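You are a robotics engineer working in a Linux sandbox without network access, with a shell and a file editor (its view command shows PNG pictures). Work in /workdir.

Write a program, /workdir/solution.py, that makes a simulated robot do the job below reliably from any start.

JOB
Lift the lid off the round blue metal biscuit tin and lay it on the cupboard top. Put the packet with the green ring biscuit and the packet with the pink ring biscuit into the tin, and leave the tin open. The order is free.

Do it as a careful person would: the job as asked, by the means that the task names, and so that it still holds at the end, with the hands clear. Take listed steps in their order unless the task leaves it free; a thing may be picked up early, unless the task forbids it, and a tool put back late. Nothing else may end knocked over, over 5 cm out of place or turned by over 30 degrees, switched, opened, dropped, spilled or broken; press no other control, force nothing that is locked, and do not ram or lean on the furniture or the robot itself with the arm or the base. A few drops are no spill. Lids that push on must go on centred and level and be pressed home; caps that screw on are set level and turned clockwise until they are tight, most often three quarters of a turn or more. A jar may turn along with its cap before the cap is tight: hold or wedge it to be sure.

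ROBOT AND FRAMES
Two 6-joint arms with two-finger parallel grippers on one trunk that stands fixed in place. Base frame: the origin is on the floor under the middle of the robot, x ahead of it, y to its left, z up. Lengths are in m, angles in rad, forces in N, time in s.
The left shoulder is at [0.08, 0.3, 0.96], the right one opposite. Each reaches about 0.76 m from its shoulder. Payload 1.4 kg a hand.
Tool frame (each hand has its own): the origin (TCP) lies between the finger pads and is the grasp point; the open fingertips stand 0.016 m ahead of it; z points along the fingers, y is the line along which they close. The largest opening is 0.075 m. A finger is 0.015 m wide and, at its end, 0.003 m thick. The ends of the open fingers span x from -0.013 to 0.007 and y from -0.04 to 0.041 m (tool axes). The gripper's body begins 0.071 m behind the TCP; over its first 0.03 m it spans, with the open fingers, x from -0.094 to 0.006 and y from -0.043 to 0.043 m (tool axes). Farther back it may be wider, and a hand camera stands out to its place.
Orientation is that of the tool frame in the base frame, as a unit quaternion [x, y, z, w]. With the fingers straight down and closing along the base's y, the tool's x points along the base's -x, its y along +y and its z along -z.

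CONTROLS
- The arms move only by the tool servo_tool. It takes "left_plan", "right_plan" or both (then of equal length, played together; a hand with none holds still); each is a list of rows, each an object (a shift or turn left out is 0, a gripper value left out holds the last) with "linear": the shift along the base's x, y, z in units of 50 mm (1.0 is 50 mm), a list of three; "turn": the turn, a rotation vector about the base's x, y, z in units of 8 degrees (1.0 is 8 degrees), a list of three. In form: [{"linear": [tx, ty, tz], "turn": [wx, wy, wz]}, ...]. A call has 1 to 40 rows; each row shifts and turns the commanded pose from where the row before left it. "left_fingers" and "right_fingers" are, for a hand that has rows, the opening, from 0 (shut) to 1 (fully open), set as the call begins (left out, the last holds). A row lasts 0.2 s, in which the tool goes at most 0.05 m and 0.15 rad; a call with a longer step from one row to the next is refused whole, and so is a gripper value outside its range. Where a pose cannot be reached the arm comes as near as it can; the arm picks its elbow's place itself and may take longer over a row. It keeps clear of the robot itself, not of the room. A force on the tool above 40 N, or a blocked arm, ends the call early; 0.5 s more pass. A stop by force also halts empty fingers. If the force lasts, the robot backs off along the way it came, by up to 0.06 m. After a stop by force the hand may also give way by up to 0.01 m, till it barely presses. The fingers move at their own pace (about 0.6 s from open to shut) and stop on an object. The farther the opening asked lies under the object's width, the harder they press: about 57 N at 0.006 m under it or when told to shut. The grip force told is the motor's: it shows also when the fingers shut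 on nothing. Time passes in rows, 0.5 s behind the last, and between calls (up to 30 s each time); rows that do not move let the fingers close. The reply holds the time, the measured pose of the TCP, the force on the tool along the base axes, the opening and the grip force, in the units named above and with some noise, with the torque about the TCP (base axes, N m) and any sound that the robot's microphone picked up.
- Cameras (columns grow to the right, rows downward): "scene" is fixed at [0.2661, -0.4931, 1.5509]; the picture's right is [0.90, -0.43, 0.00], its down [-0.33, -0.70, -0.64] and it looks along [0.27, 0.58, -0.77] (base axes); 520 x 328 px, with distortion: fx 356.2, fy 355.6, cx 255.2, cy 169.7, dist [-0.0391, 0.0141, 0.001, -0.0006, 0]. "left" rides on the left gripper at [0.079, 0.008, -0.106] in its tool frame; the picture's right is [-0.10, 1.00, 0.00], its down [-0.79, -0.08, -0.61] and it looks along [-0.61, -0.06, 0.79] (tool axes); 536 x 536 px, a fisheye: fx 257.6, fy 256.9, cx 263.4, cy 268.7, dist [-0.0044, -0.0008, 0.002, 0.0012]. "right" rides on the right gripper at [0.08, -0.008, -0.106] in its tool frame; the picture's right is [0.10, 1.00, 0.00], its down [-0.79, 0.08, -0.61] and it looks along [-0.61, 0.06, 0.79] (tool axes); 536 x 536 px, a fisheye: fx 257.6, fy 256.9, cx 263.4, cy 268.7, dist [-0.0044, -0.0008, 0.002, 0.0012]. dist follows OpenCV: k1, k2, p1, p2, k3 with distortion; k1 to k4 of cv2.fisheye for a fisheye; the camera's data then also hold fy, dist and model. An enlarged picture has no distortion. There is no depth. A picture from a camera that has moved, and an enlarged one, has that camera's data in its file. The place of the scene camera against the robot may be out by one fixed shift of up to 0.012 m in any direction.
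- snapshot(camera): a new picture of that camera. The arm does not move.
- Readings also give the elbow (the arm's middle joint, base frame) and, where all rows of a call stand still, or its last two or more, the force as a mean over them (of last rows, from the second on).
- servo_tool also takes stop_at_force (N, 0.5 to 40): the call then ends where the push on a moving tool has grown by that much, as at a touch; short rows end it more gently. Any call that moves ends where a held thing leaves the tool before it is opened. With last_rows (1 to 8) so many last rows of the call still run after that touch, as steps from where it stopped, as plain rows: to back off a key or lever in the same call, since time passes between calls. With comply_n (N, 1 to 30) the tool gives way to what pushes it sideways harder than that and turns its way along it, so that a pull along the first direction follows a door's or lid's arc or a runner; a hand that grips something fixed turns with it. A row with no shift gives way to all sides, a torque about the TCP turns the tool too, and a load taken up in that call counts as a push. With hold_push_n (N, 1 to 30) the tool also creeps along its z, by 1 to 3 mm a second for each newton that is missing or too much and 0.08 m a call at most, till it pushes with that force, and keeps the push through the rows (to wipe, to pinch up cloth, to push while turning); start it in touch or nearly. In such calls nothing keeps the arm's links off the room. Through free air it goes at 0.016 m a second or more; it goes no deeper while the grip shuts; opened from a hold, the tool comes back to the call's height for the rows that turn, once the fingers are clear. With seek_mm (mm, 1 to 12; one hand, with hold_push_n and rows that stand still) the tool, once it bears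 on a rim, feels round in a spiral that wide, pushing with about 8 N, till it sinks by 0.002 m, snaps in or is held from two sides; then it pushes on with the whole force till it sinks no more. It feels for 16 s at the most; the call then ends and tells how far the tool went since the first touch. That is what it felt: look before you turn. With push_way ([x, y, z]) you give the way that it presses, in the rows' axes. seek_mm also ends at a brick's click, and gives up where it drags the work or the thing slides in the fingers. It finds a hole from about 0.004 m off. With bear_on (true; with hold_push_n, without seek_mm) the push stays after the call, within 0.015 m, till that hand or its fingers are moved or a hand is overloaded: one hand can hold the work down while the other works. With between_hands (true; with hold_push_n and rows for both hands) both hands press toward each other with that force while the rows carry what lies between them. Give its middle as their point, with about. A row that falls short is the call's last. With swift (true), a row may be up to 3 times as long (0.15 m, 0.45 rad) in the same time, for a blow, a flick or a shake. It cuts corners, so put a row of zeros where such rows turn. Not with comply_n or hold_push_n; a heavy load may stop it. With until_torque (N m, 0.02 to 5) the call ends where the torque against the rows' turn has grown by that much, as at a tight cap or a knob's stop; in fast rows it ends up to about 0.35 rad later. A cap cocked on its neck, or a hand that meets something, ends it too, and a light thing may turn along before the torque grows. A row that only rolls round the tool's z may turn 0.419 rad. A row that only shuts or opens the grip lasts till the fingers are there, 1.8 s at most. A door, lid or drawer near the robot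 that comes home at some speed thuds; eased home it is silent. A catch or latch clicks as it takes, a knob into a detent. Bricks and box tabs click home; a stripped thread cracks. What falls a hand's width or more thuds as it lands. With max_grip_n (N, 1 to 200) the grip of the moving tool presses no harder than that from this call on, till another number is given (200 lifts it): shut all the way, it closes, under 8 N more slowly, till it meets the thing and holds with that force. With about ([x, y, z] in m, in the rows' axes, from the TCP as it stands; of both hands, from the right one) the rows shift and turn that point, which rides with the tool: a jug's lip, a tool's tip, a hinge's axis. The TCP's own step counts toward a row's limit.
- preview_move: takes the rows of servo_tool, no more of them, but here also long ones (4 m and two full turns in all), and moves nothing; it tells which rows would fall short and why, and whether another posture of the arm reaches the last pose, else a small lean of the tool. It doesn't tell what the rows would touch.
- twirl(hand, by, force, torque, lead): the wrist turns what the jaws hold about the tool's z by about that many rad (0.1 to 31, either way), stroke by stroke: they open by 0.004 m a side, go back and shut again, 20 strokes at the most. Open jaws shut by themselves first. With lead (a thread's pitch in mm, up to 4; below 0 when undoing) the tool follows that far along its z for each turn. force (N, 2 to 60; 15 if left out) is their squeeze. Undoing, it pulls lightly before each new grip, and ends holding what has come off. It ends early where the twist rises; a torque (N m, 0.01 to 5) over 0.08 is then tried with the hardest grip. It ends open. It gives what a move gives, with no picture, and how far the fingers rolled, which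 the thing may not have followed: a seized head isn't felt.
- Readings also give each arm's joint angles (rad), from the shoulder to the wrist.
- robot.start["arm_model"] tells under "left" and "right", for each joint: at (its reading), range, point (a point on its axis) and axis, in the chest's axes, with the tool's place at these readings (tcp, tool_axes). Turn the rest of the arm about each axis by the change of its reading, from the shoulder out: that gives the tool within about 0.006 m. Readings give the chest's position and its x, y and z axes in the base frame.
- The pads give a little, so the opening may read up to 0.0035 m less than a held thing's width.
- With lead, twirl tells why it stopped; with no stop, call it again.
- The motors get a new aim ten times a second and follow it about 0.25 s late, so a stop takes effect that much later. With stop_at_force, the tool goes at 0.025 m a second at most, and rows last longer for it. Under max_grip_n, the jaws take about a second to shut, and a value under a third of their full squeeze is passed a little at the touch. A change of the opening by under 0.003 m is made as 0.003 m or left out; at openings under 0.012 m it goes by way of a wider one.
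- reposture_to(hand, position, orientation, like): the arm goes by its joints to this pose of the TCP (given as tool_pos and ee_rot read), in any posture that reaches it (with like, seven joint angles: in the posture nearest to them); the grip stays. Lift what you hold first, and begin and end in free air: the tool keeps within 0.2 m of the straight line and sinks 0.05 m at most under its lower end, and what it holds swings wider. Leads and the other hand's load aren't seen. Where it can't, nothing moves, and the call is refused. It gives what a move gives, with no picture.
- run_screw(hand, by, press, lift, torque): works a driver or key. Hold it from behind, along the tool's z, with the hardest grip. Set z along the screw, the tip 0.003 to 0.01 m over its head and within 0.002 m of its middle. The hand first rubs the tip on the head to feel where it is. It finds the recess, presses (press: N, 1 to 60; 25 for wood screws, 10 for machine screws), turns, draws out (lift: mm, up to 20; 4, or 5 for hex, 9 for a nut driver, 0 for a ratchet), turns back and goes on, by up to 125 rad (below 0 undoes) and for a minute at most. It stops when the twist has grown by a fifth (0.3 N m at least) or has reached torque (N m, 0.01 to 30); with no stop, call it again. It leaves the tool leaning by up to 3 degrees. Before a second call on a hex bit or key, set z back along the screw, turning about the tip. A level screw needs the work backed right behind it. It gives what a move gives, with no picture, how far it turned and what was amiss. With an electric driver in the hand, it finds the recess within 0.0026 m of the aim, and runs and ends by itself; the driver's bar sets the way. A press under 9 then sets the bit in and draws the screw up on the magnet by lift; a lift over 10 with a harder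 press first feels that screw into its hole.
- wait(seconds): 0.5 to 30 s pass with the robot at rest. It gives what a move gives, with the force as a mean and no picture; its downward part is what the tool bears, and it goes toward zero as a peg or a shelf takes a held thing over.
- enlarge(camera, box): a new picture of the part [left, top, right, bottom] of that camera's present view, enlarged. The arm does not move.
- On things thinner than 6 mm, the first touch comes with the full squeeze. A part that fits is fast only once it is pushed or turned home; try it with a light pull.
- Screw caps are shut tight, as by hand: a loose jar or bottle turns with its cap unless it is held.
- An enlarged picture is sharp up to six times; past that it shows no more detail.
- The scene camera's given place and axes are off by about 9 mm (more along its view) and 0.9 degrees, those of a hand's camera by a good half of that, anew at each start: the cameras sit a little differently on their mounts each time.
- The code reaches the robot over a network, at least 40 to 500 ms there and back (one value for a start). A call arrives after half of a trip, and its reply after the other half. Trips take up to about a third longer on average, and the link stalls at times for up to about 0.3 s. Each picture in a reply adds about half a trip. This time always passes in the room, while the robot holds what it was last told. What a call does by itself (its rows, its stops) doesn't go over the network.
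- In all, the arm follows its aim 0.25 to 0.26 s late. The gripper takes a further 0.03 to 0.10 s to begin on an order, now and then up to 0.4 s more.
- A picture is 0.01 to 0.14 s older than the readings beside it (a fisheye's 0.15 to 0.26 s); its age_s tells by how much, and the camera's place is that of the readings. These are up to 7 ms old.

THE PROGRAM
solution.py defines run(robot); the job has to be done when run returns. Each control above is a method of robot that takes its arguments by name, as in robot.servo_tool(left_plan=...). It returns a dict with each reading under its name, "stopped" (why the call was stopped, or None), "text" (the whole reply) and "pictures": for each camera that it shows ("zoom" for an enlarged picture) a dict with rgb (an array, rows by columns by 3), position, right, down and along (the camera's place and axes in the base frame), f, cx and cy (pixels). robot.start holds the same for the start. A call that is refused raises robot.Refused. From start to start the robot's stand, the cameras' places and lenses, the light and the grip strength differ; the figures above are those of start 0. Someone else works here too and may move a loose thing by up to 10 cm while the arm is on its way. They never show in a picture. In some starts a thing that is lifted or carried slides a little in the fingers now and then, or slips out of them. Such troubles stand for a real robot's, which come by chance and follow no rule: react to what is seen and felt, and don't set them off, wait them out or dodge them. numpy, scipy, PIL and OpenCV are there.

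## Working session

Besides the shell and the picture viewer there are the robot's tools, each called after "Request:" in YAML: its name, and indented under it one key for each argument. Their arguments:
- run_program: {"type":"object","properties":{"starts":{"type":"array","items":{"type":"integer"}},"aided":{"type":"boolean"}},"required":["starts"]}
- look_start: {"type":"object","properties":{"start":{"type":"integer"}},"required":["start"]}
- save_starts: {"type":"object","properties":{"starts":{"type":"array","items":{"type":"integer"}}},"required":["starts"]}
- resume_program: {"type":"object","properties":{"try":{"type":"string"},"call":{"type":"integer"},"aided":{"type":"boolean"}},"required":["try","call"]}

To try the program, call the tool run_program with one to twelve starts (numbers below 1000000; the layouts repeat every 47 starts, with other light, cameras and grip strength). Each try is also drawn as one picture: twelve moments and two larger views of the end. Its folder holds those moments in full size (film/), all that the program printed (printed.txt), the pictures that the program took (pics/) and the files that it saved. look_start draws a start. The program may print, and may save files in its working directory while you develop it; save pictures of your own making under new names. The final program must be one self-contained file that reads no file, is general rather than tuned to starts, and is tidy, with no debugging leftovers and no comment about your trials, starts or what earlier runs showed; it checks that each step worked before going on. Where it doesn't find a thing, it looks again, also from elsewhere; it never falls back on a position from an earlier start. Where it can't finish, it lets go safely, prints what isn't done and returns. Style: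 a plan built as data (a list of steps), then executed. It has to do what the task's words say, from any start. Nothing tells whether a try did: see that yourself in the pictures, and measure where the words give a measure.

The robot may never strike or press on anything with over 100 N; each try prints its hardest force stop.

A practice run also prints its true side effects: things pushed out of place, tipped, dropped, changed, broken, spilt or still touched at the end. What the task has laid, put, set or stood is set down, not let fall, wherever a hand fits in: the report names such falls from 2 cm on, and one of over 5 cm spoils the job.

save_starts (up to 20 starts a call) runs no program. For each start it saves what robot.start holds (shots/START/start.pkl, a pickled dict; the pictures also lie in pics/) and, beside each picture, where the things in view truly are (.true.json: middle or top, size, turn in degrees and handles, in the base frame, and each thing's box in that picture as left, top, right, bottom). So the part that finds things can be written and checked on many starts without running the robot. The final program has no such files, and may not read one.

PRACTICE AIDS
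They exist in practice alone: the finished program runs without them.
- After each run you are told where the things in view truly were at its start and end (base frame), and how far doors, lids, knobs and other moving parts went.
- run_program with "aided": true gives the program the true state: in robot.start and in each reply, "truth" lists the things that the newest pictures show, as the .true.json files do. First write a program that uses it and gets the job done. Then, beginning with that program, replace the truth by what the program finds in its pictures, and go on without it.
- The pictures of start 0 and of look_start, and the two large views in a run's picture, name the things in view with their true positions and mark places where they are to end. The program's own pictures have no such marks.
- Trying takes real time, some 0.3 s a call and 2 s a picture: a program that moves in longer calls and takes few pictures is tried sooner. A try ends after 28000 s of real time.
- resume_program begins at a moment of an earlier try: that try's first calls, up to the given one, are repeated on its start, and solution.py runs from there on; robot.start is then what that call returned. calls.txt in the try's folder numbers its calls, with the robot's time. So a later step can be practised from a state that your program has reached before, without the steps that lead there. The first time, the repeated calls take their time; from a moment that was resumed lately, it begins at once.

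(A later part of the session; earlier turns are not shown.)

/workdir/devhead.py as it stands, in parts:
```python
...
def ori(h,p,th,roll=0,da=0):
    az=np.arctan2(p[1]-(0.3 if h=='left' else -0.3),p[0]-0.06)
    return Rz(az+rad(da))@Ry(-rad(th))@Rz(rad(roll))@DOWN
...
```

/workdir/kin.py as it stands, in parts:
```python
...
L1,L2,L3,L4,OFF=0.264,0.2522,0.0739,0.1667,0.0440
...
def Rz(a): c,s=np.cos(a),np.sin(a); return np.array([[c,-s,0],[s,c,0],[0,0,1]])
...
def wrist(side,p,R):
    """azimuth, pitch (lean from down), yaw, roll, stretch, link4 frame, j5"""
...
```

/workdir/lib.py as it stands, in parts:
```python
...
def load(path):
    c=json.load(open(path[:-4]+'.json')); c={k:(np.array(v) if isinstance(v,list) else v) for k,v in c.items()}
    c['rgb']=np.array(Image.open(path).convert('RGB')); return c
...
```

```bash
cd /workdir; cat devhead.py > solution.py; cat >> solution.py <<'EOF'
def run(robot):
    rng=np.random.default_rng(0); log=[]
    C={h:(np.array(robot.start[h+'_tool_pos']),Rot.from_quat(robot.start[h+'_ee_rot']).as_matrix()) for h in('left','right')}
    def go(h,p,R,step,**kw):
        d=p-C[h][0]; w=Rot.from_matrix(R@C[h][1].T).as_rotvec()
        n=int(min(40,max(1,np.ceil(np.linalg.norm(d)/step),np.ceil(np.linalg.norm(w)/0.1))))
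        r=robot.servo_tool(**{h+'_plan':[{'linear':list(d/n/0.05),'turn':list(w/n/rad(8))}]*n},**kw)
        C[h]=(p,R); r.pop('truth',None); log.append((h,p,R,step,kw,r))
    for h,s in(('left',1),('right',-1)):
        p=np.array([0.45,0.3*s,0.98]); go(h,p,ori(h,p,20),0.03)
        for i in range(14):
            if i%4==0: p=np.array([rng.uniform(.55,.63),s*rng.uniform(.05,.2),rng.uniform(.96,1.0)]); th=rng.uniform(50,60)
            else: p=p+rng.normal(size=3)*[.01,.015,.025]; p[2]=np.clip(p[2],.955,1.01)
            go(h,p,ori(h,p,th),rng.choice([0.005,0.03]))
            if i%5==4: go(h,p,ori(h,p,th),0.01,**{h+'_fingers':rng.uniform(.3,1)})
        p=np.array([0.42,0.3*s,0.98]); go(h,p,ori(h,p,20),0.03)
    st={k:v for k,v in robot.start.items() if k!='pictures'}
    pickle.dump((st,log),open('log.pkl','wb'))
EOF
```

```text
(no output)
```

Request:
run_program:
  starts: [0,1,2,3]
  aided: true

```text
start 0: the program ran to its end; ended at 69 s after 36 calls; force stops 0; side effects: none; picture: runs/013_start0/film.png
truly, at the start (base frame, m): biscuit tin middle [0.68, -0.05, 0.842], turned 0.0 degrees; sample packet middle [0.57, 0.08, 0.809], turned 0.0 degrees; sample packet middle [0.535, -0.01, 0.809], turned 0.0 degrees; four-ring packet middle [0.6, -0.23, 0.807], turned 0.0 degrees; lid middle [0.68, -0.05, 0.888], turned 0.0 degrees
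truly, at the end (base frame, m): biscuit tin middle [0.68, -0.05, 0.842], turned 0.0 degrees; sample packet middle [0.57, 0.08, 0.809], turned 0.0 degrees; sample packet middle [0.535, -0.01, 0.809], turned 0.0 degrees; four-ring packet middle [0.6, -0.23, 0.807], turned 0.0 degrees; lid middle [0.68, -0.05, 0.888], turned 0.0 degrees

start 1: the program ran to its end; ended at 75 s after 36 calls; force stops 0; side effects: none; picture: runs/013_start1/film.png
truly, at the start (base frame, m): biscuit tin middle [0.68, 0.05, 0.842], turned 0.0 degrees; sample packet middle [0.57, 0.18, 0.809], turned 0.0 degrees; sample packet middle [0.535, 0.09, 0.809], turned 0.0 degrees; four-ring packet middle [0.6, -0.13, 0.807], turned 0.0 degrees; lid middle [0.68, 0.05, 0.888], turned 0.0 degrees
truly, at the end (base frame, m): biscuit tin middle [0.68, 0.05, 0.842], turned 0.0 degrees; sample packet middle [0.57, 0.18, 0.809], turned 0.0 degrees; sample packet middle [0.535, 0.09, 0.809], turned 0.0 degrees; four-ring packet middle [0.6, -0.13, 0.807], turned 0.0 degrees; lid middle [0.68, 0.05, 0.888], turned 0.0 degrees

start 2: the program ran to its end; ended at 76 s after 36 calls; force stops 0; side effects: none; picture: runs/013_start2/film.png
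truly, at the start (base frame, m): biscuit tin middle [0.68, 0.0, 0.842], turned 0.0 degrees; sample packet middle [0.57, 0.13, 0.809], turned 0.0 degrees; sample packet middle [0.535, 0.04, 0.809], turned 0.0 degrees; four-ring packet middle [0.6, -0.18, 0.807], turned 0.0 degrees; lid middle [0.68, 0.0, 0.888], turned 0.0 degrees
truly, at the end (base frame, m): biscuit tin middle [0.68, 0.0, 0.842], turned 0.0 degrees; sample packet middle [0.57, 0.13, 0.809], turned 0.0 degrees; sample packet middle [0.535, 0.04, 0.809], turned 0.0 degrees; four-ring packet middle [0.6, -0.18, 0.807], turned 0.0 degrees; lid middle [0.68, 0.0, 0.888], turned 0.0 degrees

start 3: the program ran to its end; ended at 68 s after 36 calls; force stops 0; side effects: none; picture: runs/013_start3/film.png
truly, at the start (base frame, m): biscuit tin middle [0.68, -0.05, 0.842], turned 0.0 degrees; sample packet middle [0.57, 0.08, 0.809], turned 0.0 degrees; sample packet middle [0.535, -0.01, 0.809], turned 0.0 degrees; four-ring packet middle [0.6, -0.23, 0.807], turned 0.0 degrees; lid middle [0.68, -0.05, 0.888], turned 0.0 degrees
truly, at the end (base frame, m): biscuit tin middle [0.68, -0.05, 0.842], turned 0.0 degrees; sample packet middle [0.57, 0.08, 0.809], turned 0.0 degrees; sample packet middle [0.535, -0.01, 0.809], turned 0.0 degrees; four-ring packet middle [0.6, -0.23, 0.807], turned 0.0 degrees; lid middle [0.68, -0.05, 0.888], turned 0.0 degrees
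```

```bash
cd /workdir; cat >> kin.py <<'EOF'
def ik(side,p,R):
    az,pitch,yaw,roll,s,R4,j5=wrist(side,p,R)
    j4=j5+R4@[0,0,L3]; d=Rz(-az)@(j4-[0.06,0.3*side,0.96])-[0.02,0,0]
    bend=np.arccos(np.clip((s*s-L1*L1-L2*L2)/(2*L1*L2),-1,1))
    q2=np.arctan2(d[0],d[2])-np.arctan2(L2*np.sin(bend),L1+L2*np.cos(bend))
    return np.array([az,q2,bend,np.pi-pitch-q2-bend,yaw,roll])
EOF
cat > an1.py <<'EOF'
from kin import *
import pickle,glob
np.set_printoptions(precision=0,suppress=True,linewidth=200)
for f in sorted(glob.glob('runs/013_*/log.pkl')):
    st,log=pickle.load(open(f,'rb'))
    for hh,s in(('left',1),('right',-1)):
        prev=ik(s,np.array(st[hh+'_tool_pos']),Rot.from_quat(st[hh+'_ee_rot']).as_matrix()); E=[];Dq=[]
        for h,p,R,step,kw,r in log:
            if h!=hh: continue
            q=ik(s,np.array(r[h+'_tool_pos']),Rot.from_quat(r[h+'_ee_rot']).as_matrix()); c=ik(s,p,R)
            if 'start0' in f and s==1: print(step,len(kw),'dq',(q-prev)*1000,'lag',(c-q)*1000,'xyz',(p-r[h+'_tool_pos'])*1000, (q-np.array(r[h+'_joint angles'])[[0,1,3,4,5,6]]*[-1,1,1,1,1,1])*1000)
            if not kw: E.append(c-q);Dq.append(q-prev)
            prev=q
        E=np.array(E)*1000;Dq=np.array(Dq)
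        print(f,hh,' '.join('[%+.0f±%.0f %+.0f±%.0f]'%(E[Dq[:,j]>.005,j].mean(),E[Dq[:,j]>.005,j].std(),E[Dq[:,j]<-.005,j].mean(),E[Dq[:,j]<-.005,j].std()) for j in range(4)))
EOF
python3 an1.py
```

```text
0.03 0 dq [   1. -158. -132.  -27.    7.    5.] lag [  4. -11. -12.  -1.   1.   0.] xyz [3. 2. 7.] [   -1.     2.  -244.   243. -1570.    -0.]
0.005 0 dq [-358.  298. -179. -670.   -1.    3.] lag [ -8.  12. -17.   6.   2.  -3.] xyz [ 1. -5. -1.] [   -1.    -1.  -238.   240. -1571.     0.]
0.03 0 dq [ 26.  -2. -67.  76.   3.  -7.] lag [ -0.  -8. -10.  11.  -1.   4.] xyz [-0. -0.  7.] [   -0.    -1.  -242.   242. -1572.    -1.]
0.03 0 dq [-28.   1.  50. -54.  -2.   1.] lag [-8. -5. -3.  5.  1.  3.] xyz [-2. -4.  4.] [   -0.    -2.  -236.   237. -1572.    -1.]
0.005 0 dq [ -19.  -71.  185. -106.   -2.   -2.] lag [ -9. -10. -10.   9.   3.   4.] xyz [-1. -5.  8.] [   -0.    -1.  -239.   238. -1570.    -1.]
0.005 0 dq [ 150. -185.  189.  -55.    2.    0.] lag [ -2. -19.   5.   4.   1.   4.] xyz [-3. -1.  7.] [   -0.     0.  -244.   245. -1568.     1.]
0.01 1 dq [ 0. -1.  4. -2. -0. -0.] lag [ -2. -18.   1.   7.   1.   4.] xyz [-2. -1.  7.] [   -0.    -1.  -242.   242. -1568.     1.]
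0.005 0 dq [ -5.  26. -87.  39.  -4.  -4.] lag [-10.  10. -21.  23.   5.   8.] xyz [-0. -5. -0.] [   -0.    -2.  -240.   242. -1572.    -1.]
0.03 0 dq [  1.  45.   2. -41.   3.  -0.] lag [ -5.   9. -11.   8.   2.   8.] xyz [ 1. -3. -2.] [    0.    -2.  -239.   242. -1569.    -1.]
0.03 0 dq [  3.   0.  72. -70.  -1.   1.] lag [-3.  4. -7.  7.  3.  7.] xyz [ 0. -2. -0.] [    1.    -1.  -239.   240. -1570.    -0.]
0.005 0 dq [-170.   75. -217.   93.   -1.    2.] lag [-12.   7. -15.  22.   5.   5.] xyz [-3. -5. -1.] [   -0.    -2.  -238.   240. -1571.     0.]
0.005 0 dq [ -9.  -3. -29.  65.   1.   1.] lag [-10. -18. -22.  22.   4.   4.] xyz [-2. -5. 15.] [   -1.    -1.  -239.   240. -1571.     1.]
0.01 1 dq [ 1. -0. -0.  2. -4. -1.] lag [-11. -18. -22.  20.   7.   5.] xyz [-2. -5. 15.] [    0.    -1.  -239.   242. -1571.    -0.]
0.03 0 dq [ 20. -90.  95. -19.   1.  -1.] lag [ -3. -12.  -3.   8.   6.   6.] xyz [-2. -0.  6.] [    1.    -1.  -240.   240. -1570.     1.]
0.005 0 dq [-0.  2. -2.  0. -1. -2.] lag [ -8.   4. -25.  15.   7.   8.] xyz [ 1. -4.  6.] [    1.     0.  -240.   240. -1571.    -1.]
0.005 0 dq [ -11.  141. -122.  -69.    1.   -2.] lag [-11.  10. -24.  11.   6.  10.] xyz [ 1. -7.  2.] [   -0.    -3.  -238.   240. -1572.    -3.]
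0.005 0 dq [   8.   11.  100. -122.    1.    2.] lag [-3.  6. -3.  6.  5.  8.] xyz [-1. -1. -3.] [    0.    -2.  -236.   237. -1572.    -1.]
0.03 0 dq [ 400. -355.  151.  886.    2.   -1.] lag [ -4. -20. -10.  17.   2.   8.] xyz [-2. -2.  9.] [   -1.    -1.  -240.   240. -1569.     1.]
runs/013_start0/log.pkl left [-3±1 -10±2] [+9±2 -14±4] [-5±5 -17±5] [+19±5 +6±3]
runs/013_start0/log.pkl right [+1±1 -4±2] [+12±5 -14±2] [+7±10 -11±3] [+9±7 -7±7]
runs/013_start1/log.pkl left [-1±1 -8±2] [+9±3 -14±1] [-5±8 -20±7] [+24±4 +7±7]
runs/013_start1/log.pkl right [+2±1 -3±2] [+9±3 -13±4] [+6±5 -6±7] [+8±5 -6±6]
runs/013_start2/log.pkl left [-3±2 -9±3] [+8±3 -13±4] [-5±4 -20±8] [+21±8 +8±7]
runs/013_start2/log.pkl right [+2±2 -4±1] [+13±3 -13±5] [+5±5 -7±3] [+7±5 -9±7]
runs/013_start3/log.pkl left [-4±2 -8±2] [+7±3 -15±3] [-0±7 -18±5] [+21±5 +5±6]
runs/013_start3/log.pkl right [+3±2 -4±2] [+11±3 -13±2] [+4±4 -10±7] [+13±6 -6±4]
```

```bash
cd /workdir && ls && cat lib.py kin.py devhead.py && cat aided_v1.py
```

```text
aided_v1.py
an1.py
devhead.py
kin.py
lib.py
mont.py
opt1.py
opt2.py
opt3.py
pics
runs
shots
solution.py
start0
import numpy as np, json, pickle, cv2
from scipy.spatial.transform import Rotation as Rot
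from PIL import Image
def load(path):
    c=json.load(open(path[:-4]+'.json')); c={k:(np.array(v) if isinstance(v,list) else v) for k,v in c.items()}
    c['rgb']=np.array(Image.open(path).convert('RGB')); return c
def axes(c): return np.array([c['right'],c['down'],c['along']]).T
def K(c): return np.array([[c['f'],0,c['cx']],[0,c.get('fy',c['f']),c['cy']],[0,0,1.]])
def rays(c,px):
    px=np.asarray(px,float).reshape(-1,1,2)
    m=c.get('model')
    if m=='fisheye':
        xy=(px[:,0]-[c['cx'],c['cy']])/[c['f'],c['fy']]; td=np.linalg.norm(xy,axis=1)+1e-12; t=td.copy(); k=c['dist']
        for _ in range(8): t=td/(1+k[0]*t**2+k[1]*t**4+k[2]*t**6+k[3]*t**8)
        v=np.c_[xy/td[:,None]*np.sin(t)[:,None],np.cos(t)]
    else:
        xy=cv2.undistortPoints(px,K(c),np.asarray(c.get('dist',np.zeros(5)),float))[:,0]; v=np.c_[xy,np.ones(len(xy))]
    v/=np.linalg.norm(v,axis=1)[:,None]
    return v@axes(c).T
def proj(c,P):
    v=(np.asarray(P,float).reshape(-1,3)-c['position'])@axes(c)
    if c.get('model')=='fisheye':
        r=np.hypot(v[:,0],v[:,1])+1e-12; t=np.arctan2(r,v[:,2]); k=c['dist']; td=t*(1+k[0]*t**2+k[1]*t**4+k[2]*t**6+k[3]*t**8)
        return v[:,:2]*(td/r)[:,None]*[c['f'],c['fy']]+[c['cx'],c['cy']]
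    return cv2.projectPoints(v,np.zeros(3),np.zeros(3),K(c),np.asarray(c.get('dist',np.zeros(5)),float))[0][:,0]
def hit(c,px,val,ax=2):
    v=rays(c,px); return c['position']+v*((val-c['position'][ax])/v[:,ax])[:,None]
def fk(m,q,chest=np.array([0,0,.96])):
    R=np.eye(3);t=np.zeros(3)
    for i in range(7):
        a=np.array(m['axis'][i])
        if not a.any(): continue
        Ri=Rot.from_rotvec(a/np.linalg.norm(a)*(q[i]-m['at'][i])).as_matrix(); p=np.array(m['point'][i])
        t=t+R@(p-Ri@p); R=R@Ri
    return R@np.array(m['tcp'])+t+chest, R@np.array(m['tool_axes']).T
import numpy as np
from scipy.spatial.transform import Rotation as Rot
L1,L2,L3,L4,OFF=0.264,0.2522,0.0739,0.1667,0.0440
def Ry(a): c,s=np.cos(a),np.sin(a); return np.array([[c,0,s],[0,1,0],[-s,0,c]])
def Rz(a): c,s=np.cos(a),np.sin(a); return np.array([[c,-s,0],[s,c,0],[0,0,1]])
def Rx(a): c,s=np.cos(a),np.sin(a); return np.array([[1,0,0],[0,c,-s],[0,s,c]])
DOWN=np.diag([-1.,1,-1])
def wrist(side,p,R):
    """azimuth, pitch (lean from down), yaw, roll, stretch, link4 frame, j5"""
    j5=p-R@[OFF,0,L4]
    b=np.array([0.06,0.3*side,0.96]); d=j5-b
    az=np.arctan2(d[1],d[0])
    M=Rz(-az)@R@DOWN
    a,bb,c=Rot.from_matrix(M).as_euler('YXZ')
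    R4=Rz(az)@Ry(a)
    j4=j5+R4@[0,0,L3]
    s=b+Rz(az)@[0.02,0,0]
    return az,-a,bb,c,np.linalg.norm(j4-s),R4,j5
def box(x,y,z,n=4):
    return np.array(np.meshgrid(np.linspace(*x,n),np.linspace(*y,n),np.linspace(*z,n))).reshape(3,-1).T
def hand(w):
    P=[]
    for s in(1,-1):
        for z,x0,x1,t in[(0.016,-0.010,0.002,0.003),(0.0,-0.019,0.006,0.007),(-0.016,-0.034,0.007,0.012),(-0.032,-0.058,0.008,0.018),(-0.04,-0.092,0.009,0.021),(-0.056,-0.096,0.009,0.022)]:
            P.append(box((x0,x1),(s*w/2,s*(w/2+t)),(z,z),3))
    P.append(box((-0.094,0.006),(-0.043,0.043),(-0.071,-0.085),5))
    P.append(box((-0.108,-0.075),(-0.02,0.02),(-0.071,-0.11),3))
    a=np.linspace(0,2*np.pi,24,endpoint=False)
    for z in np.arange(-0.085,-0.24,-0.008): P.append(np.c_[-OFF+0.029*np.cos(a),0.029*np.sin(a),0*a+z])
    for x in np.arange(-0.014,0.08,0.006): P.append(box((x,x),(-0.012,0.012),(-0.124,-0.112),2))
    c=box((-.0125,.0125),(-.02,.02),(-.0125,.0125),4)@Ry(-0.657).T+[0.087,0,-0.117]
    P.append(c)
    return np.unique(np.vstack(P).round(5),axis=0)
def tin_clear(P,c):
    r=np.hypot(P[:,0]-c[0],P[:,1]-c[1])
    return np.hypot(r-0.097,np.maximum(P[:,2]-0.885,0))
def ik(side,p,R):
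    az,pitch,yaw,roll,s,R4,j5=wrist(side,p,R)
    j4=j5+R4@[0,0,L3]; d=Rz(-az)@(j4-[0.06,0.3*side,0.96])-[0.02,0,0]
    bend=np.arccos(np.clip((s*s-L1*L1-L2*L2)/(2*L1*L2),-1,1))
    q2=np.arctan2(d[0],d[2])-np.arctan2(L2*np.sin(bend),L1+L2*np.cos(bend))
    return np.array([az,q2,bend,np.pi-pitch-q2-bend,yaw,roll])
import numpy as np, pickle, cv2
from scipy.spatial.transform import Rotation as Rot
np.set_printoptions(precision=4,suppress=True,linewidth=200)
def Ry(a): return Rot.from_rotvec([0,a,0]).as_matrix()
def Rz(a): return Rot.from_rotvec([0,0,a]).as_matrix()
def Rx(a): return Rot.from_rotvec([a,0,0]).as_matrix()
DOWN=np.diag([-1.,1,-1]); rad=np.radians
def ori(h,p,th,roll=0,da=0):
    az=np.arctan2(p[1]-(0.3 if h=='left' else -0.3),p[0]-0.06)
    return Rz(az+rad(da))@Ry(-rad(th))@Rz(rad(roll))@DOWN
class D:
    def __init__(s,robot): s.robot=robot; s.r=robot.start; s.log=[]; s.cam=None
    def pose(s,h): return np.array(s.r[h+'_tool_pos']),Rot.from_quat(s.r[h+'_ee_rot']).as_matrix()
    def show(s,h,tag):
        r=s.r
        extra={k:v for k,v in r.items() if not k.startswith(('left','right','chest')) and k not in('text','truth','pictures','time_s') and v is not None}
        print(tag,r['time_s'],r[h+'_tool_pos'],'F',r[h+'_ft_force'],'w',r[h+'_grip_width'],r[h+'_grasp_force'],'q',r[h+'_joint angles'],extra)
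    def go(s,h,p,R=None,step=0.03,tag='go',fingers=None,**kw):
        p0,R0=s.pose(h); R=R0 if R is None else R
        d=np.array(p)-p0; w=Rot.from_matrix(R@R0.T).as_rotvec()
        n=int(min(40,max(1,np.ceil(np.linalg.norm(d)/step),np.ceil(np.linalg.norm(w)/0.1))))
        if fingers is not None: kw[h+'_fingers']=fingers
        s.r=s.robot.servo_tool(**{h+'_plan':[{'linear':list(d/n/0.05),'turn':list(w/n/rad(8))}]*n},**kw)
        p1,R1=s.pose(h); s.show(h,tag)
        print('    err mm',np.round((p1-p)*1000,1),'deg',np.round(np.degrees(Rot.from_matrix(R1@R.T).as_rotvec()),1))
    def grip(s,h,v,n=1,**kw):
        s.r=s.robot.servo_tool(**{h+'_plan':[{}]*n,h+'_fingers':v},**kw); s.show(h,'grip')
    def snap(s,h):
        r=s.robot.snapshot(camera=h); s.note(h,r); return r
    def note(s,h,r):
        s.log.append((h,r,s.r)); pickle.dump(s.log,open('log.pkl','wb'))
        print('  pic',h,[(t['name'][:4],t['centre'],t['tilt'],t['yaw']) for t in r.get('truth',[]) if 'tilt' in t and t['name'][:4]!='four'])
    def zoom(s,p,half):
        if s.cam is None: s.cam=s.robot.start['pictures'].get('scene') or s.robot.snapshot(camera='scene')['pictures']['scene']
        c=s.cam; v=np.array([c['right'],c['down'],c['along']])@(np.array(p)-c['position']); u=v[:2]/v[2]*c['f']+[c['cx'],c['cy']]; k=half/v[2]*c['f']
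        r=s.robot.enlarge(camera='scene',box=[int(max(0,u[0]-k)),int(max(0,u[1]-k)),int(min(519,u[0]+k)),int(min(327,u[1]+k))]); s.note('zoom',r); return r
    def rel(s,h,d=(0,0,0),w=(0,0,0),n=None,step=0.02,fingers=None,tag='rel',**kw):
        d=np.array(d,float); w=np.array(w,float)
        n=n or int(min(40,max(1,np.ceil(np.linalg.norm(d)/step),np.ceil(np.linalg.norm(w)/0.08))))
        if fingers is not None: kw[h+'_fingers']=fingers
        s.r=s.robot.servo_tool(**{h+'_plan':[{'linear':list(d/n/0.05),'turn':list(w/n/rad(8))}]*n},**kw); s.show(h,tag)
import numpy as np, pickle, cv2
from scipy.spatial.transform import Rotation as Rot
np.set_printoptions(precision=4,suppress=True,linewidth=200)
def Ry(a): return Rot.from_rotvec([0,a,0]).as_matrix()
def Rz(a): return Rot.from_rotvec([0,0,a]).as_matrix()
def Rx(a): return Rot.from_rotvec([a,0,0]).as_matrix()
DOWN=np.diag([-1.,1,-1]); rad=np.radians
def ori(h,p,th,roll=0,da=0):
    az=np.arctan2(p[1]-(0.3 if h=='left' else -0.3),p[0]-0.06)
    return Rz(az+rad(da))@Ry(-rad(th))@Rz(rad(roll))@DOWN
class D:
    def __init__(s,robot): s.robot=robot; s.r=robot.start; s.log=[]; s.cam=None
    def pose(s,h): return np.array(s.r[h+'_tool_pos']),Rot.from_quat(s.r[h+'_ee_rot']).as_matrix()
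    def show(s,h,tag):
        r=s.r
        extra={k:v for k,v in r.items() if not k.startswith(('left','right','chest')) and k not in('text','truth','pictures','time_s') and v is not None}
        print(tag,r['time_s'],r[h+'_tool_pos'],'F',r[h+'_ft_force'],'w',r[h+'_grip_width'],r[h+'_grasp_force'],'q',r[h+'_joint angles'],extra)
    def go(s,h,p,R=None,step=0.03,tag='go',fingers=None,**kw):
        p0,R0=s.pose(h); R=R0 if R is None else R
        d=np.array(p)-p0; w=Rot.from_matrix(R@R0.T).as_rotvec()
        n=int(min(40,max(1,np.ceil(np.linalg.norm(d)/step),np.ceil(np.linalg.norm(w)/0.1))))
        if fingers is not None: kw[h+'_fingers']=fingers
        s.r=s.robot.servo_tool(**{h+'_plan':[{'linear':list(d/n/0.05),'turn':list(w/n/rad(8))}]*n},**kw)
        p1,R1=s.pose(h); s.show(h,tag)
        print('    err mm',np.round((p1-p)*1000,1),'deg',np.round(np.degrees(Rot.from_matrix(R1@R.T).as_rotvec()),1))
    def grip(s,h,v,n=1,**kw):
        s.r=s.robot.servo_tool(**{h+'_plan':[{}]*n,h+'_fingers':v},**kw); s.show(h,'grip')
    def snap(s,h):
        r=s.robot.snapshot(camera=h); s.note(h,r); return r
    def note(s,h,r):
        s.log.append((h,r,s.r)); pickle.dump(s.log,open('log.pkl','wb'))
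        print('  pic',h,[(t['name'][:4],t['centre'],t['tilt'],t['yaw']) for t in r.get('truth',[]) if 'tilt' in t and t['name'][:4]!='four'])
    def zoom(s,p,half):
        if s.cam is None: s.cam=s.robot.start['pictures'].get('scene') or s.robot.snapshot(camera='scene')['pictures']['scene']
        c=s.cam; v=np.array([c['right'],c['down'],c['along']])@(np.array(p)-c['position']); u=v[:2]/v[2]*c['f']+[c['cx'],c['cy']]; k=half/v[2]*c['f']
        r=s.robot.enlarge(camera='scene',box=[int(max(0,u[0]-k)),int(max(0,u[1]-k)),int(min(519,u[0]+k)),int(min(327,u[1]+k))]); s.note('zoom',r); return r
    def rel(s,h,d=(0,0,0),w=(0,0,0),n=None,step=0.02,fingers=None,tag='rel',**kw):
        d=np.array(d,float); w=np.array(w,float)
        n=n or int(min(40,max(1,np.ceil(np.linalg.norm(d)/step),np.ceil(np.linalg.norm(w)/0.08))))
        if fingers is not None: kw[h+'_fingers']=fingers
        s.r=s.robot.servo_tool(**{h+'_plan':[{'linear':list(d/n/0.05),'turn':list(w/n/rad(8))}]*n},**kw); s.show(h,tag)
def stretch(h,p,R):
    j5=p-R@[0.044,0,0.1667]; b=np.array([0.06,0.3 if h=='left' else -0.3,0.96]); d=j5-b; az=np.arctan2(d[1],d[0])
    a,bb,c=Rot.from_matrix(Rz(-az)@R@DOWN).as_euler('YXZ')
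    return np.linalg.norm(j5+Rz(az)@Ry(a)@[0,0,0.0739]-b-Rz(az)@[0.02,0,0])
def lean(h,p,lo,da=0):
    for th in range(lo,85):
        if stretch(h,np.array(p),ori(h,p,th,da=da))<0.511: return th
    return 85
def run(robot):
    d=D(robot); h='left'; T={}
    def see(cam):
        r=d.snap(cam); up(r)
    def up(r):
        for t in r['truth']:
            if t['name']=='lid': T['lid']=np.array(t['centre'])
            if t['name']=='biscuit tin': T['tin']=np.array(t['centre'])
            if t['name']=='sample packet':
                c=np.array(t['centre'])
                if 'size' in t and t['size'][1] in (0.06,0.061): T['green' if t['size'][1]==0.06 else 'pink']=c
    def rad_u(h,p):
        u=np.array(p)-[0.06,0.3 if h=='left' else -0.3,p[2]]; return u/np.linalg.norm(u)
    def touch(h,n=6):
        for i in range(n):
            d.rel(h,[0,0,-0.005],step=0.0025)
            if d.r[h+'_ft_force'][2]>4.5: break
    Z=np.array([0,0,1.])
    up(robot.start)
    p=np.array([0.53,0.2,1.05]); d.go(h,[0.42,0.3,0.98],ori(h,p,10)); d.go(h,p,ori(h,p,28)); see(h); up(d.zoom(T['tin']+[-0.06,0.04,0],0.2))
    k=T['lid']+[0,0,0.012]; u=rad_u(h,k); th=lean(h,k+0.03*Z,45)
    p=k-0.08*u+0.07*Z; d.go(h,p,ori(h,p,lean(h,p,45)),fingers=0.7); see(h)
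    k=T['lid']+[0,0,0.012]; u=rad_u(h,k); th=lean(h,k+0.03*Z,45); R=ori(h,k,th)
    d.go(h,k+0.045*Z-0.005*u,R,step=0.015); see(h)
    d.go(h,k+0.012*Z,R,step=0.005); touch(h); see(h)
    d.grip(h,0,2)
    d.rel(h,[0,0,0.055],step=0.005); see(h)
    p=np.array([0.66,k[1]+0.36,0.95]); d.go(h,p,ori(h,p,th)); see(h)
    p[2]=0.87; d.go(h,p,ori(h,p,48),step=0.01)
    d.grip(h,0,1,max_grip_n=10)
    p[2]=0.84; d.go(h,p,ori(h,p,48),step=0.004); touch(h); see(h)
    d.grip(h,0.7,2); d.rel(h,[0,0,0.13]); see(h)
    up(d.zoom(T['tin']+[-0.06,0.04,0],0.2))
    if T['tin'][1]<-0.02:
        d.go(h,[0.42,0.32,0.98],ori(h,p,20)); h='right'; d.go(h,[0.42,-0.3,0.98],ori(h,[0.5,-0.3],20))
    for name,lat in (('pink',-0.02),('green',0.02)):
        p=T[name].copy(); p[2]=0.96; d.go(h,p,ori(h,p,lean(h,p,38)),fingers=1); see(h)
        p=T[name].copy(); u=rad_u(h,p); p-=0.004*u; p[2]=0.87; R=ori(h,p,lean(h,p,38)); d.go(h,p,R,step=0.015); see(h)
        p=T[name].copy(); u=rad_u(h,p); p-=0.004*u; p[2]=0.825; d.go(h,p,R,step=0.005); touch(h); see(h)
        d.grip(h,0.032/0.075,1,max_grip_n=6); see(h)
        p[2]=0.94; d.go(h,p,ori(h,p,lean(h,p,42)),step=0.015); see(h)
        c=T['tin'].copy(); u=rad_u(h,c); v=np.cross(Z,u); p=c-0.012*u+lat*v; p[2]=0.835; th=lean(h,p,40)
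        q=p-0.02*u; q[2]=0.93; d.go(h,q,ori(h,p,th),step=0.015); see(h)
        if th>56 or np.linalg.norm(T['tin']-c)>0.02: print('TIN FAR/MOVED'); return
        d.go(h,(p+q)/2,ori(h,p,th),step=0.007)
        d.go(h,p,ori(h,p,th),step=0.005); see(h)
        d.grip(h,0.8,2)
        d.go(h,q,ori(h,p,th),step=0.01)
        q=c-0.1*u; q[2]=1.05; d.go(h,q,ori(h,q,lean(h,q,45))); see(h)
    d.go(h,[0.42,0.3 if h=='left' else -0.3,1.0],DOWN@Ry(-0.3))
    d.zoom(T['tin']+[-0.06,0.04,0],0.2)
```

```bash
cd /workdir && cat mont.py an1.py opt3.py; ls runs; ls runs/012_start2 runs/012_start2/pics; nproc; python3 -c "import cv2,scipy,numpy;print(cv2.__version__,scipy.__version__,numpy.__version__)"
```

```text
import sys,numpy as np
from PIL import Image, ImageDraw
def mont(files,out,cols=3,scale=1.0):
    ims=[Image.open(f).convert('RGB') if isinstance(f,str) else Image.fromarray(f) for f in files]
    ims=[i.resize((int(i.width*scale),int(i.height*scale)),Image.LANCZOS) for i in ims]
    w=max(i.width for i in ims);h=max(i.height for i in ims)
    rows=(len(ims)+cols-1)//cols
    G=Image.new('RGB',(w*min(cols,len(ims)),h*rows))
    for k,i in enumerate(ims):
        if isinstance(files[k],str): ImageDraw.Draw(i).text((2,2),files[k].split('/')[-1],fill=(255,255,0))
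        G.paste(i,(k%cols*w,k//cols*h))
    G.save(out)
if __name__=='__main__':
    mont(sys.argv[4:],sys.argv[1],int(sys.argv[2]),float(sys.argv[3]))
from kin import *
import pickle,glob
np.set_printoptions(precision=0,suppress=True,linewidth=200)
for f in sorted(glob.glob('runs/013_*/log.pkl')):
    st,log=pickle.load(open(f,'rb'))
    for hh,s in(('left',1),('right',-1)):
        prev=ik(s,np.array(st[hh+'_tool_pos']),Rot.from_quat(st[hh+'_ee_rot']).as_matrix()); E=[];Dq=[]
        for h,p,R,step,kw,r in log:
            if h!=hh: continue
            q=ik(s,np.array(r[h+'_tool_pos']),Rot.from_quat(r[h+'_ee_rot']).as_matrix()); c=ik(s,p,R)
            if 'start0' in f and s==1: print(step,len(kw),'dq',(q-prev)*1000,'lag',(c-q)*1000,'xyz',(p-r[h+'_tool_pos'])*1000, (q-np.array(r[h+'_joint angles'])[[0,1,3,4,5,6]]*[-1,1,1,1,1,1])*1000)
            if not kw: E.append(c-q);Dq.append(q-prev)
            prev=q
        E=np.array(E)*1000;Dq=np.array(Dq)
        print(f,hh,' '.join('[%+.0f±%.0f %+.0f±%.0f]'%(E[Dq[:,j]>.005,j].mean(),E[Dq[:,j]>.005,j].std(),E[Dq[:,j]<-.005,j].mean(),E[Dq[:,j]<-.005,j].std()) for j in range(4)))
from kin import *
from scipy.optimize import minimize
import sys
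np.set_printoptions(precision=3,suppress=True,linewidth=200)
def sbox(P,lo,hi):
    d=np.maximum(np.array(lo)-P,P-np.array(hi)); return np.linalg.norm(np.maximum(d,0),axis=1)+np.minimum(d.max(1),0)
def sdf(P,w):
    Q=P.copy(); Q[:,1]=abs(Q[:,1]); o={}
    o['f1']=sbox(Q,(-.02,0,-0.005),(.005,w/2+.006,.016))
    o['f2']=sbox(Q,(-.04,0,-0.025),(.007,w/2+.013,-.005))
    o['f3']=sbox(Q,(-.06,0,-0.04),(.008,w/2+.019,-.025))
    o['f4']=sbox(Q,(-.096,0,-0.057),(.008,w/2+.022,-.04))
    o['body']=sbox(Q,(-.094,0,-0.088),(.006,.043,-.071))
    o['cyl']=np.maximum(np.hypot(Q[:,0]+OFF,Q[:,1])-0.029,Q[:,2]+0.07)
    o['stalk']=sbox(Q,(-.02,-.013,-.124),(.08,.013,-.112))
    o['cam']=sbox((Q-[.087,0,-.117])@Ry(-.657),(-.0125,-.02,-.0125),(.0125,.02,.0125))
    return o
a=np.linspace(0,2*np.pi,120,endpoint=False)
WALL=np.vstack([np.c_[.097*np.cos(a),.097*np.sin(a),0*a+z] for z in (0.885,0.87,0.85,0.83)])
if __name__=='__main__':
 W=0.055; H=hand(W)
 for r in (0.60,0.63,0.648,0.669,0.70,0.73):
  for z in (0.816,0.828,0.84,0.855):
    c=np.array([0.08+r,0.3,0]); out=[]
    def cost(v,pr=False):
        p=np.array([c[0]+v[0]*.1,c[1]+v[1]*.1,z])
        az=np.arctan2(p[1]-0.3,p[0]-0.06)
        R=Rz(az)@Ry(-v[2])@Rx(v[3])@Rz(v[4])@DOWN
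        w=wrist(1,p,R)
        o={k:x.min() for k,x in sdf((WALL+c-p)@R,W).items()}
        o['pk']=0.096-0.025-.1*np.hypot(v[0],v[1])
        cl=min(o.values()); fl=(H@R.T+p)[:,2].min()-0.802
        if pr: return 'clear %.3f floor %.3f off %s pyr %s s %.3f'%(cl,fl,v[:2]*.1,np.degrees(w[1:4]).round(),w[4])
        return -cl+5*max(0,-fl)+5*max(0,w[4]-0.511)+max(0,abs(w[3])-2.0)
    for seeds in ([(0,0,.75,0,0),(0.3,0,.9,0,0.2),(-.2,0,.6,0,0),(0,-.2,.75,0,0.6)],[(0,-.45,.8,0,1.6),(-.2,-.4,.5,0,1.9)]):
        b=min((minimize(cost,s,method='Nelder-Mead',options=dict(maxfev=500,initial_simplex=np.vstack([s,s+.15*np.eye(5)]))) for s in map(np.array,seeds)),key=lambda r:r.fun)
        out.append(cost(b.x,True))
    print(r,z,' || '.join(out))
004_start6
005_start6
006_start6
007_start6
008_start6
009_start6
010_start6
011_start6
012_start0
012_start1
012_start11
012_start14
012_start16
012_start2
012_start3
012_start4
012_start5
012_start7
012_start8
012_start9
013_start0
013_start1
013_start2
013_start3
runs/012_start2:
calls.txt
film
film.png
log.pkl
pics
printed.txt
solution.py

runs/012_start2/pics:
000_left.json
000_left.png
000_right.json
000_right.png
000_scene.json
000_scene.png
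003_left.json
003_left.png
004_zoom.json
004_zoom.png
007_left.json
007_left.png
009_left.json
009_left.png
019_left.json
019_left.png
023_left.json
023_left.png
025_left.json
025_left.png
038_left.json
038_left.png
041_left.json
041_left.png
042_zoom.json
042_zoom.png
045_left.json
045_left.png
047_left.json
047_left.png
057_left.json
057_left.png
060_left.json
060_left.png
062_left.json
062_left.png
065_left.json
065_left.png
069_left.json
069_left.png
074_left.json
074_left.png
076_left.json
076_left.png
078_left.json
078_left.png
087_left.json
087_left.png
090_left.json
090_left.png
092_left.json
092_left.png
095_left.json
095_left.png
099_left.json
099_left.png
104_left.json
104_left.png
106_zoom.json
106_zoom.png
2
4.12.0 1.16.1 2.3.5
```

View /workdir/start0/pics/000_scene.png

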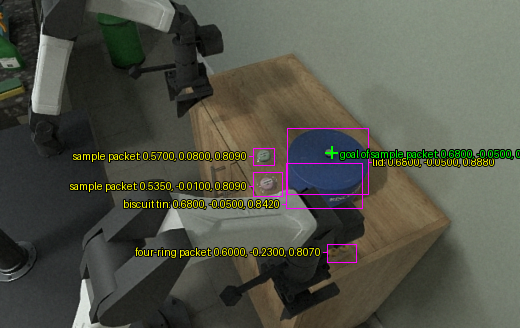

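```bash
cd /workdir && P=runs/012_start2/pics; python3 mont.py /tmp/m.png 4 0.75 $P/003_left.png $P/007_left.png $P/009_left.png $P/019_left.png $P/023_left.png $P/025_left.png $P/038_left.png $P/041_left.png $P/045_left.png $P/047_left.png $P/057_left.png $P/062_left.png $P/065_left.png $P/069_left.png $P/074_left.png $P/104_left.png
```

```text
(no output)
```

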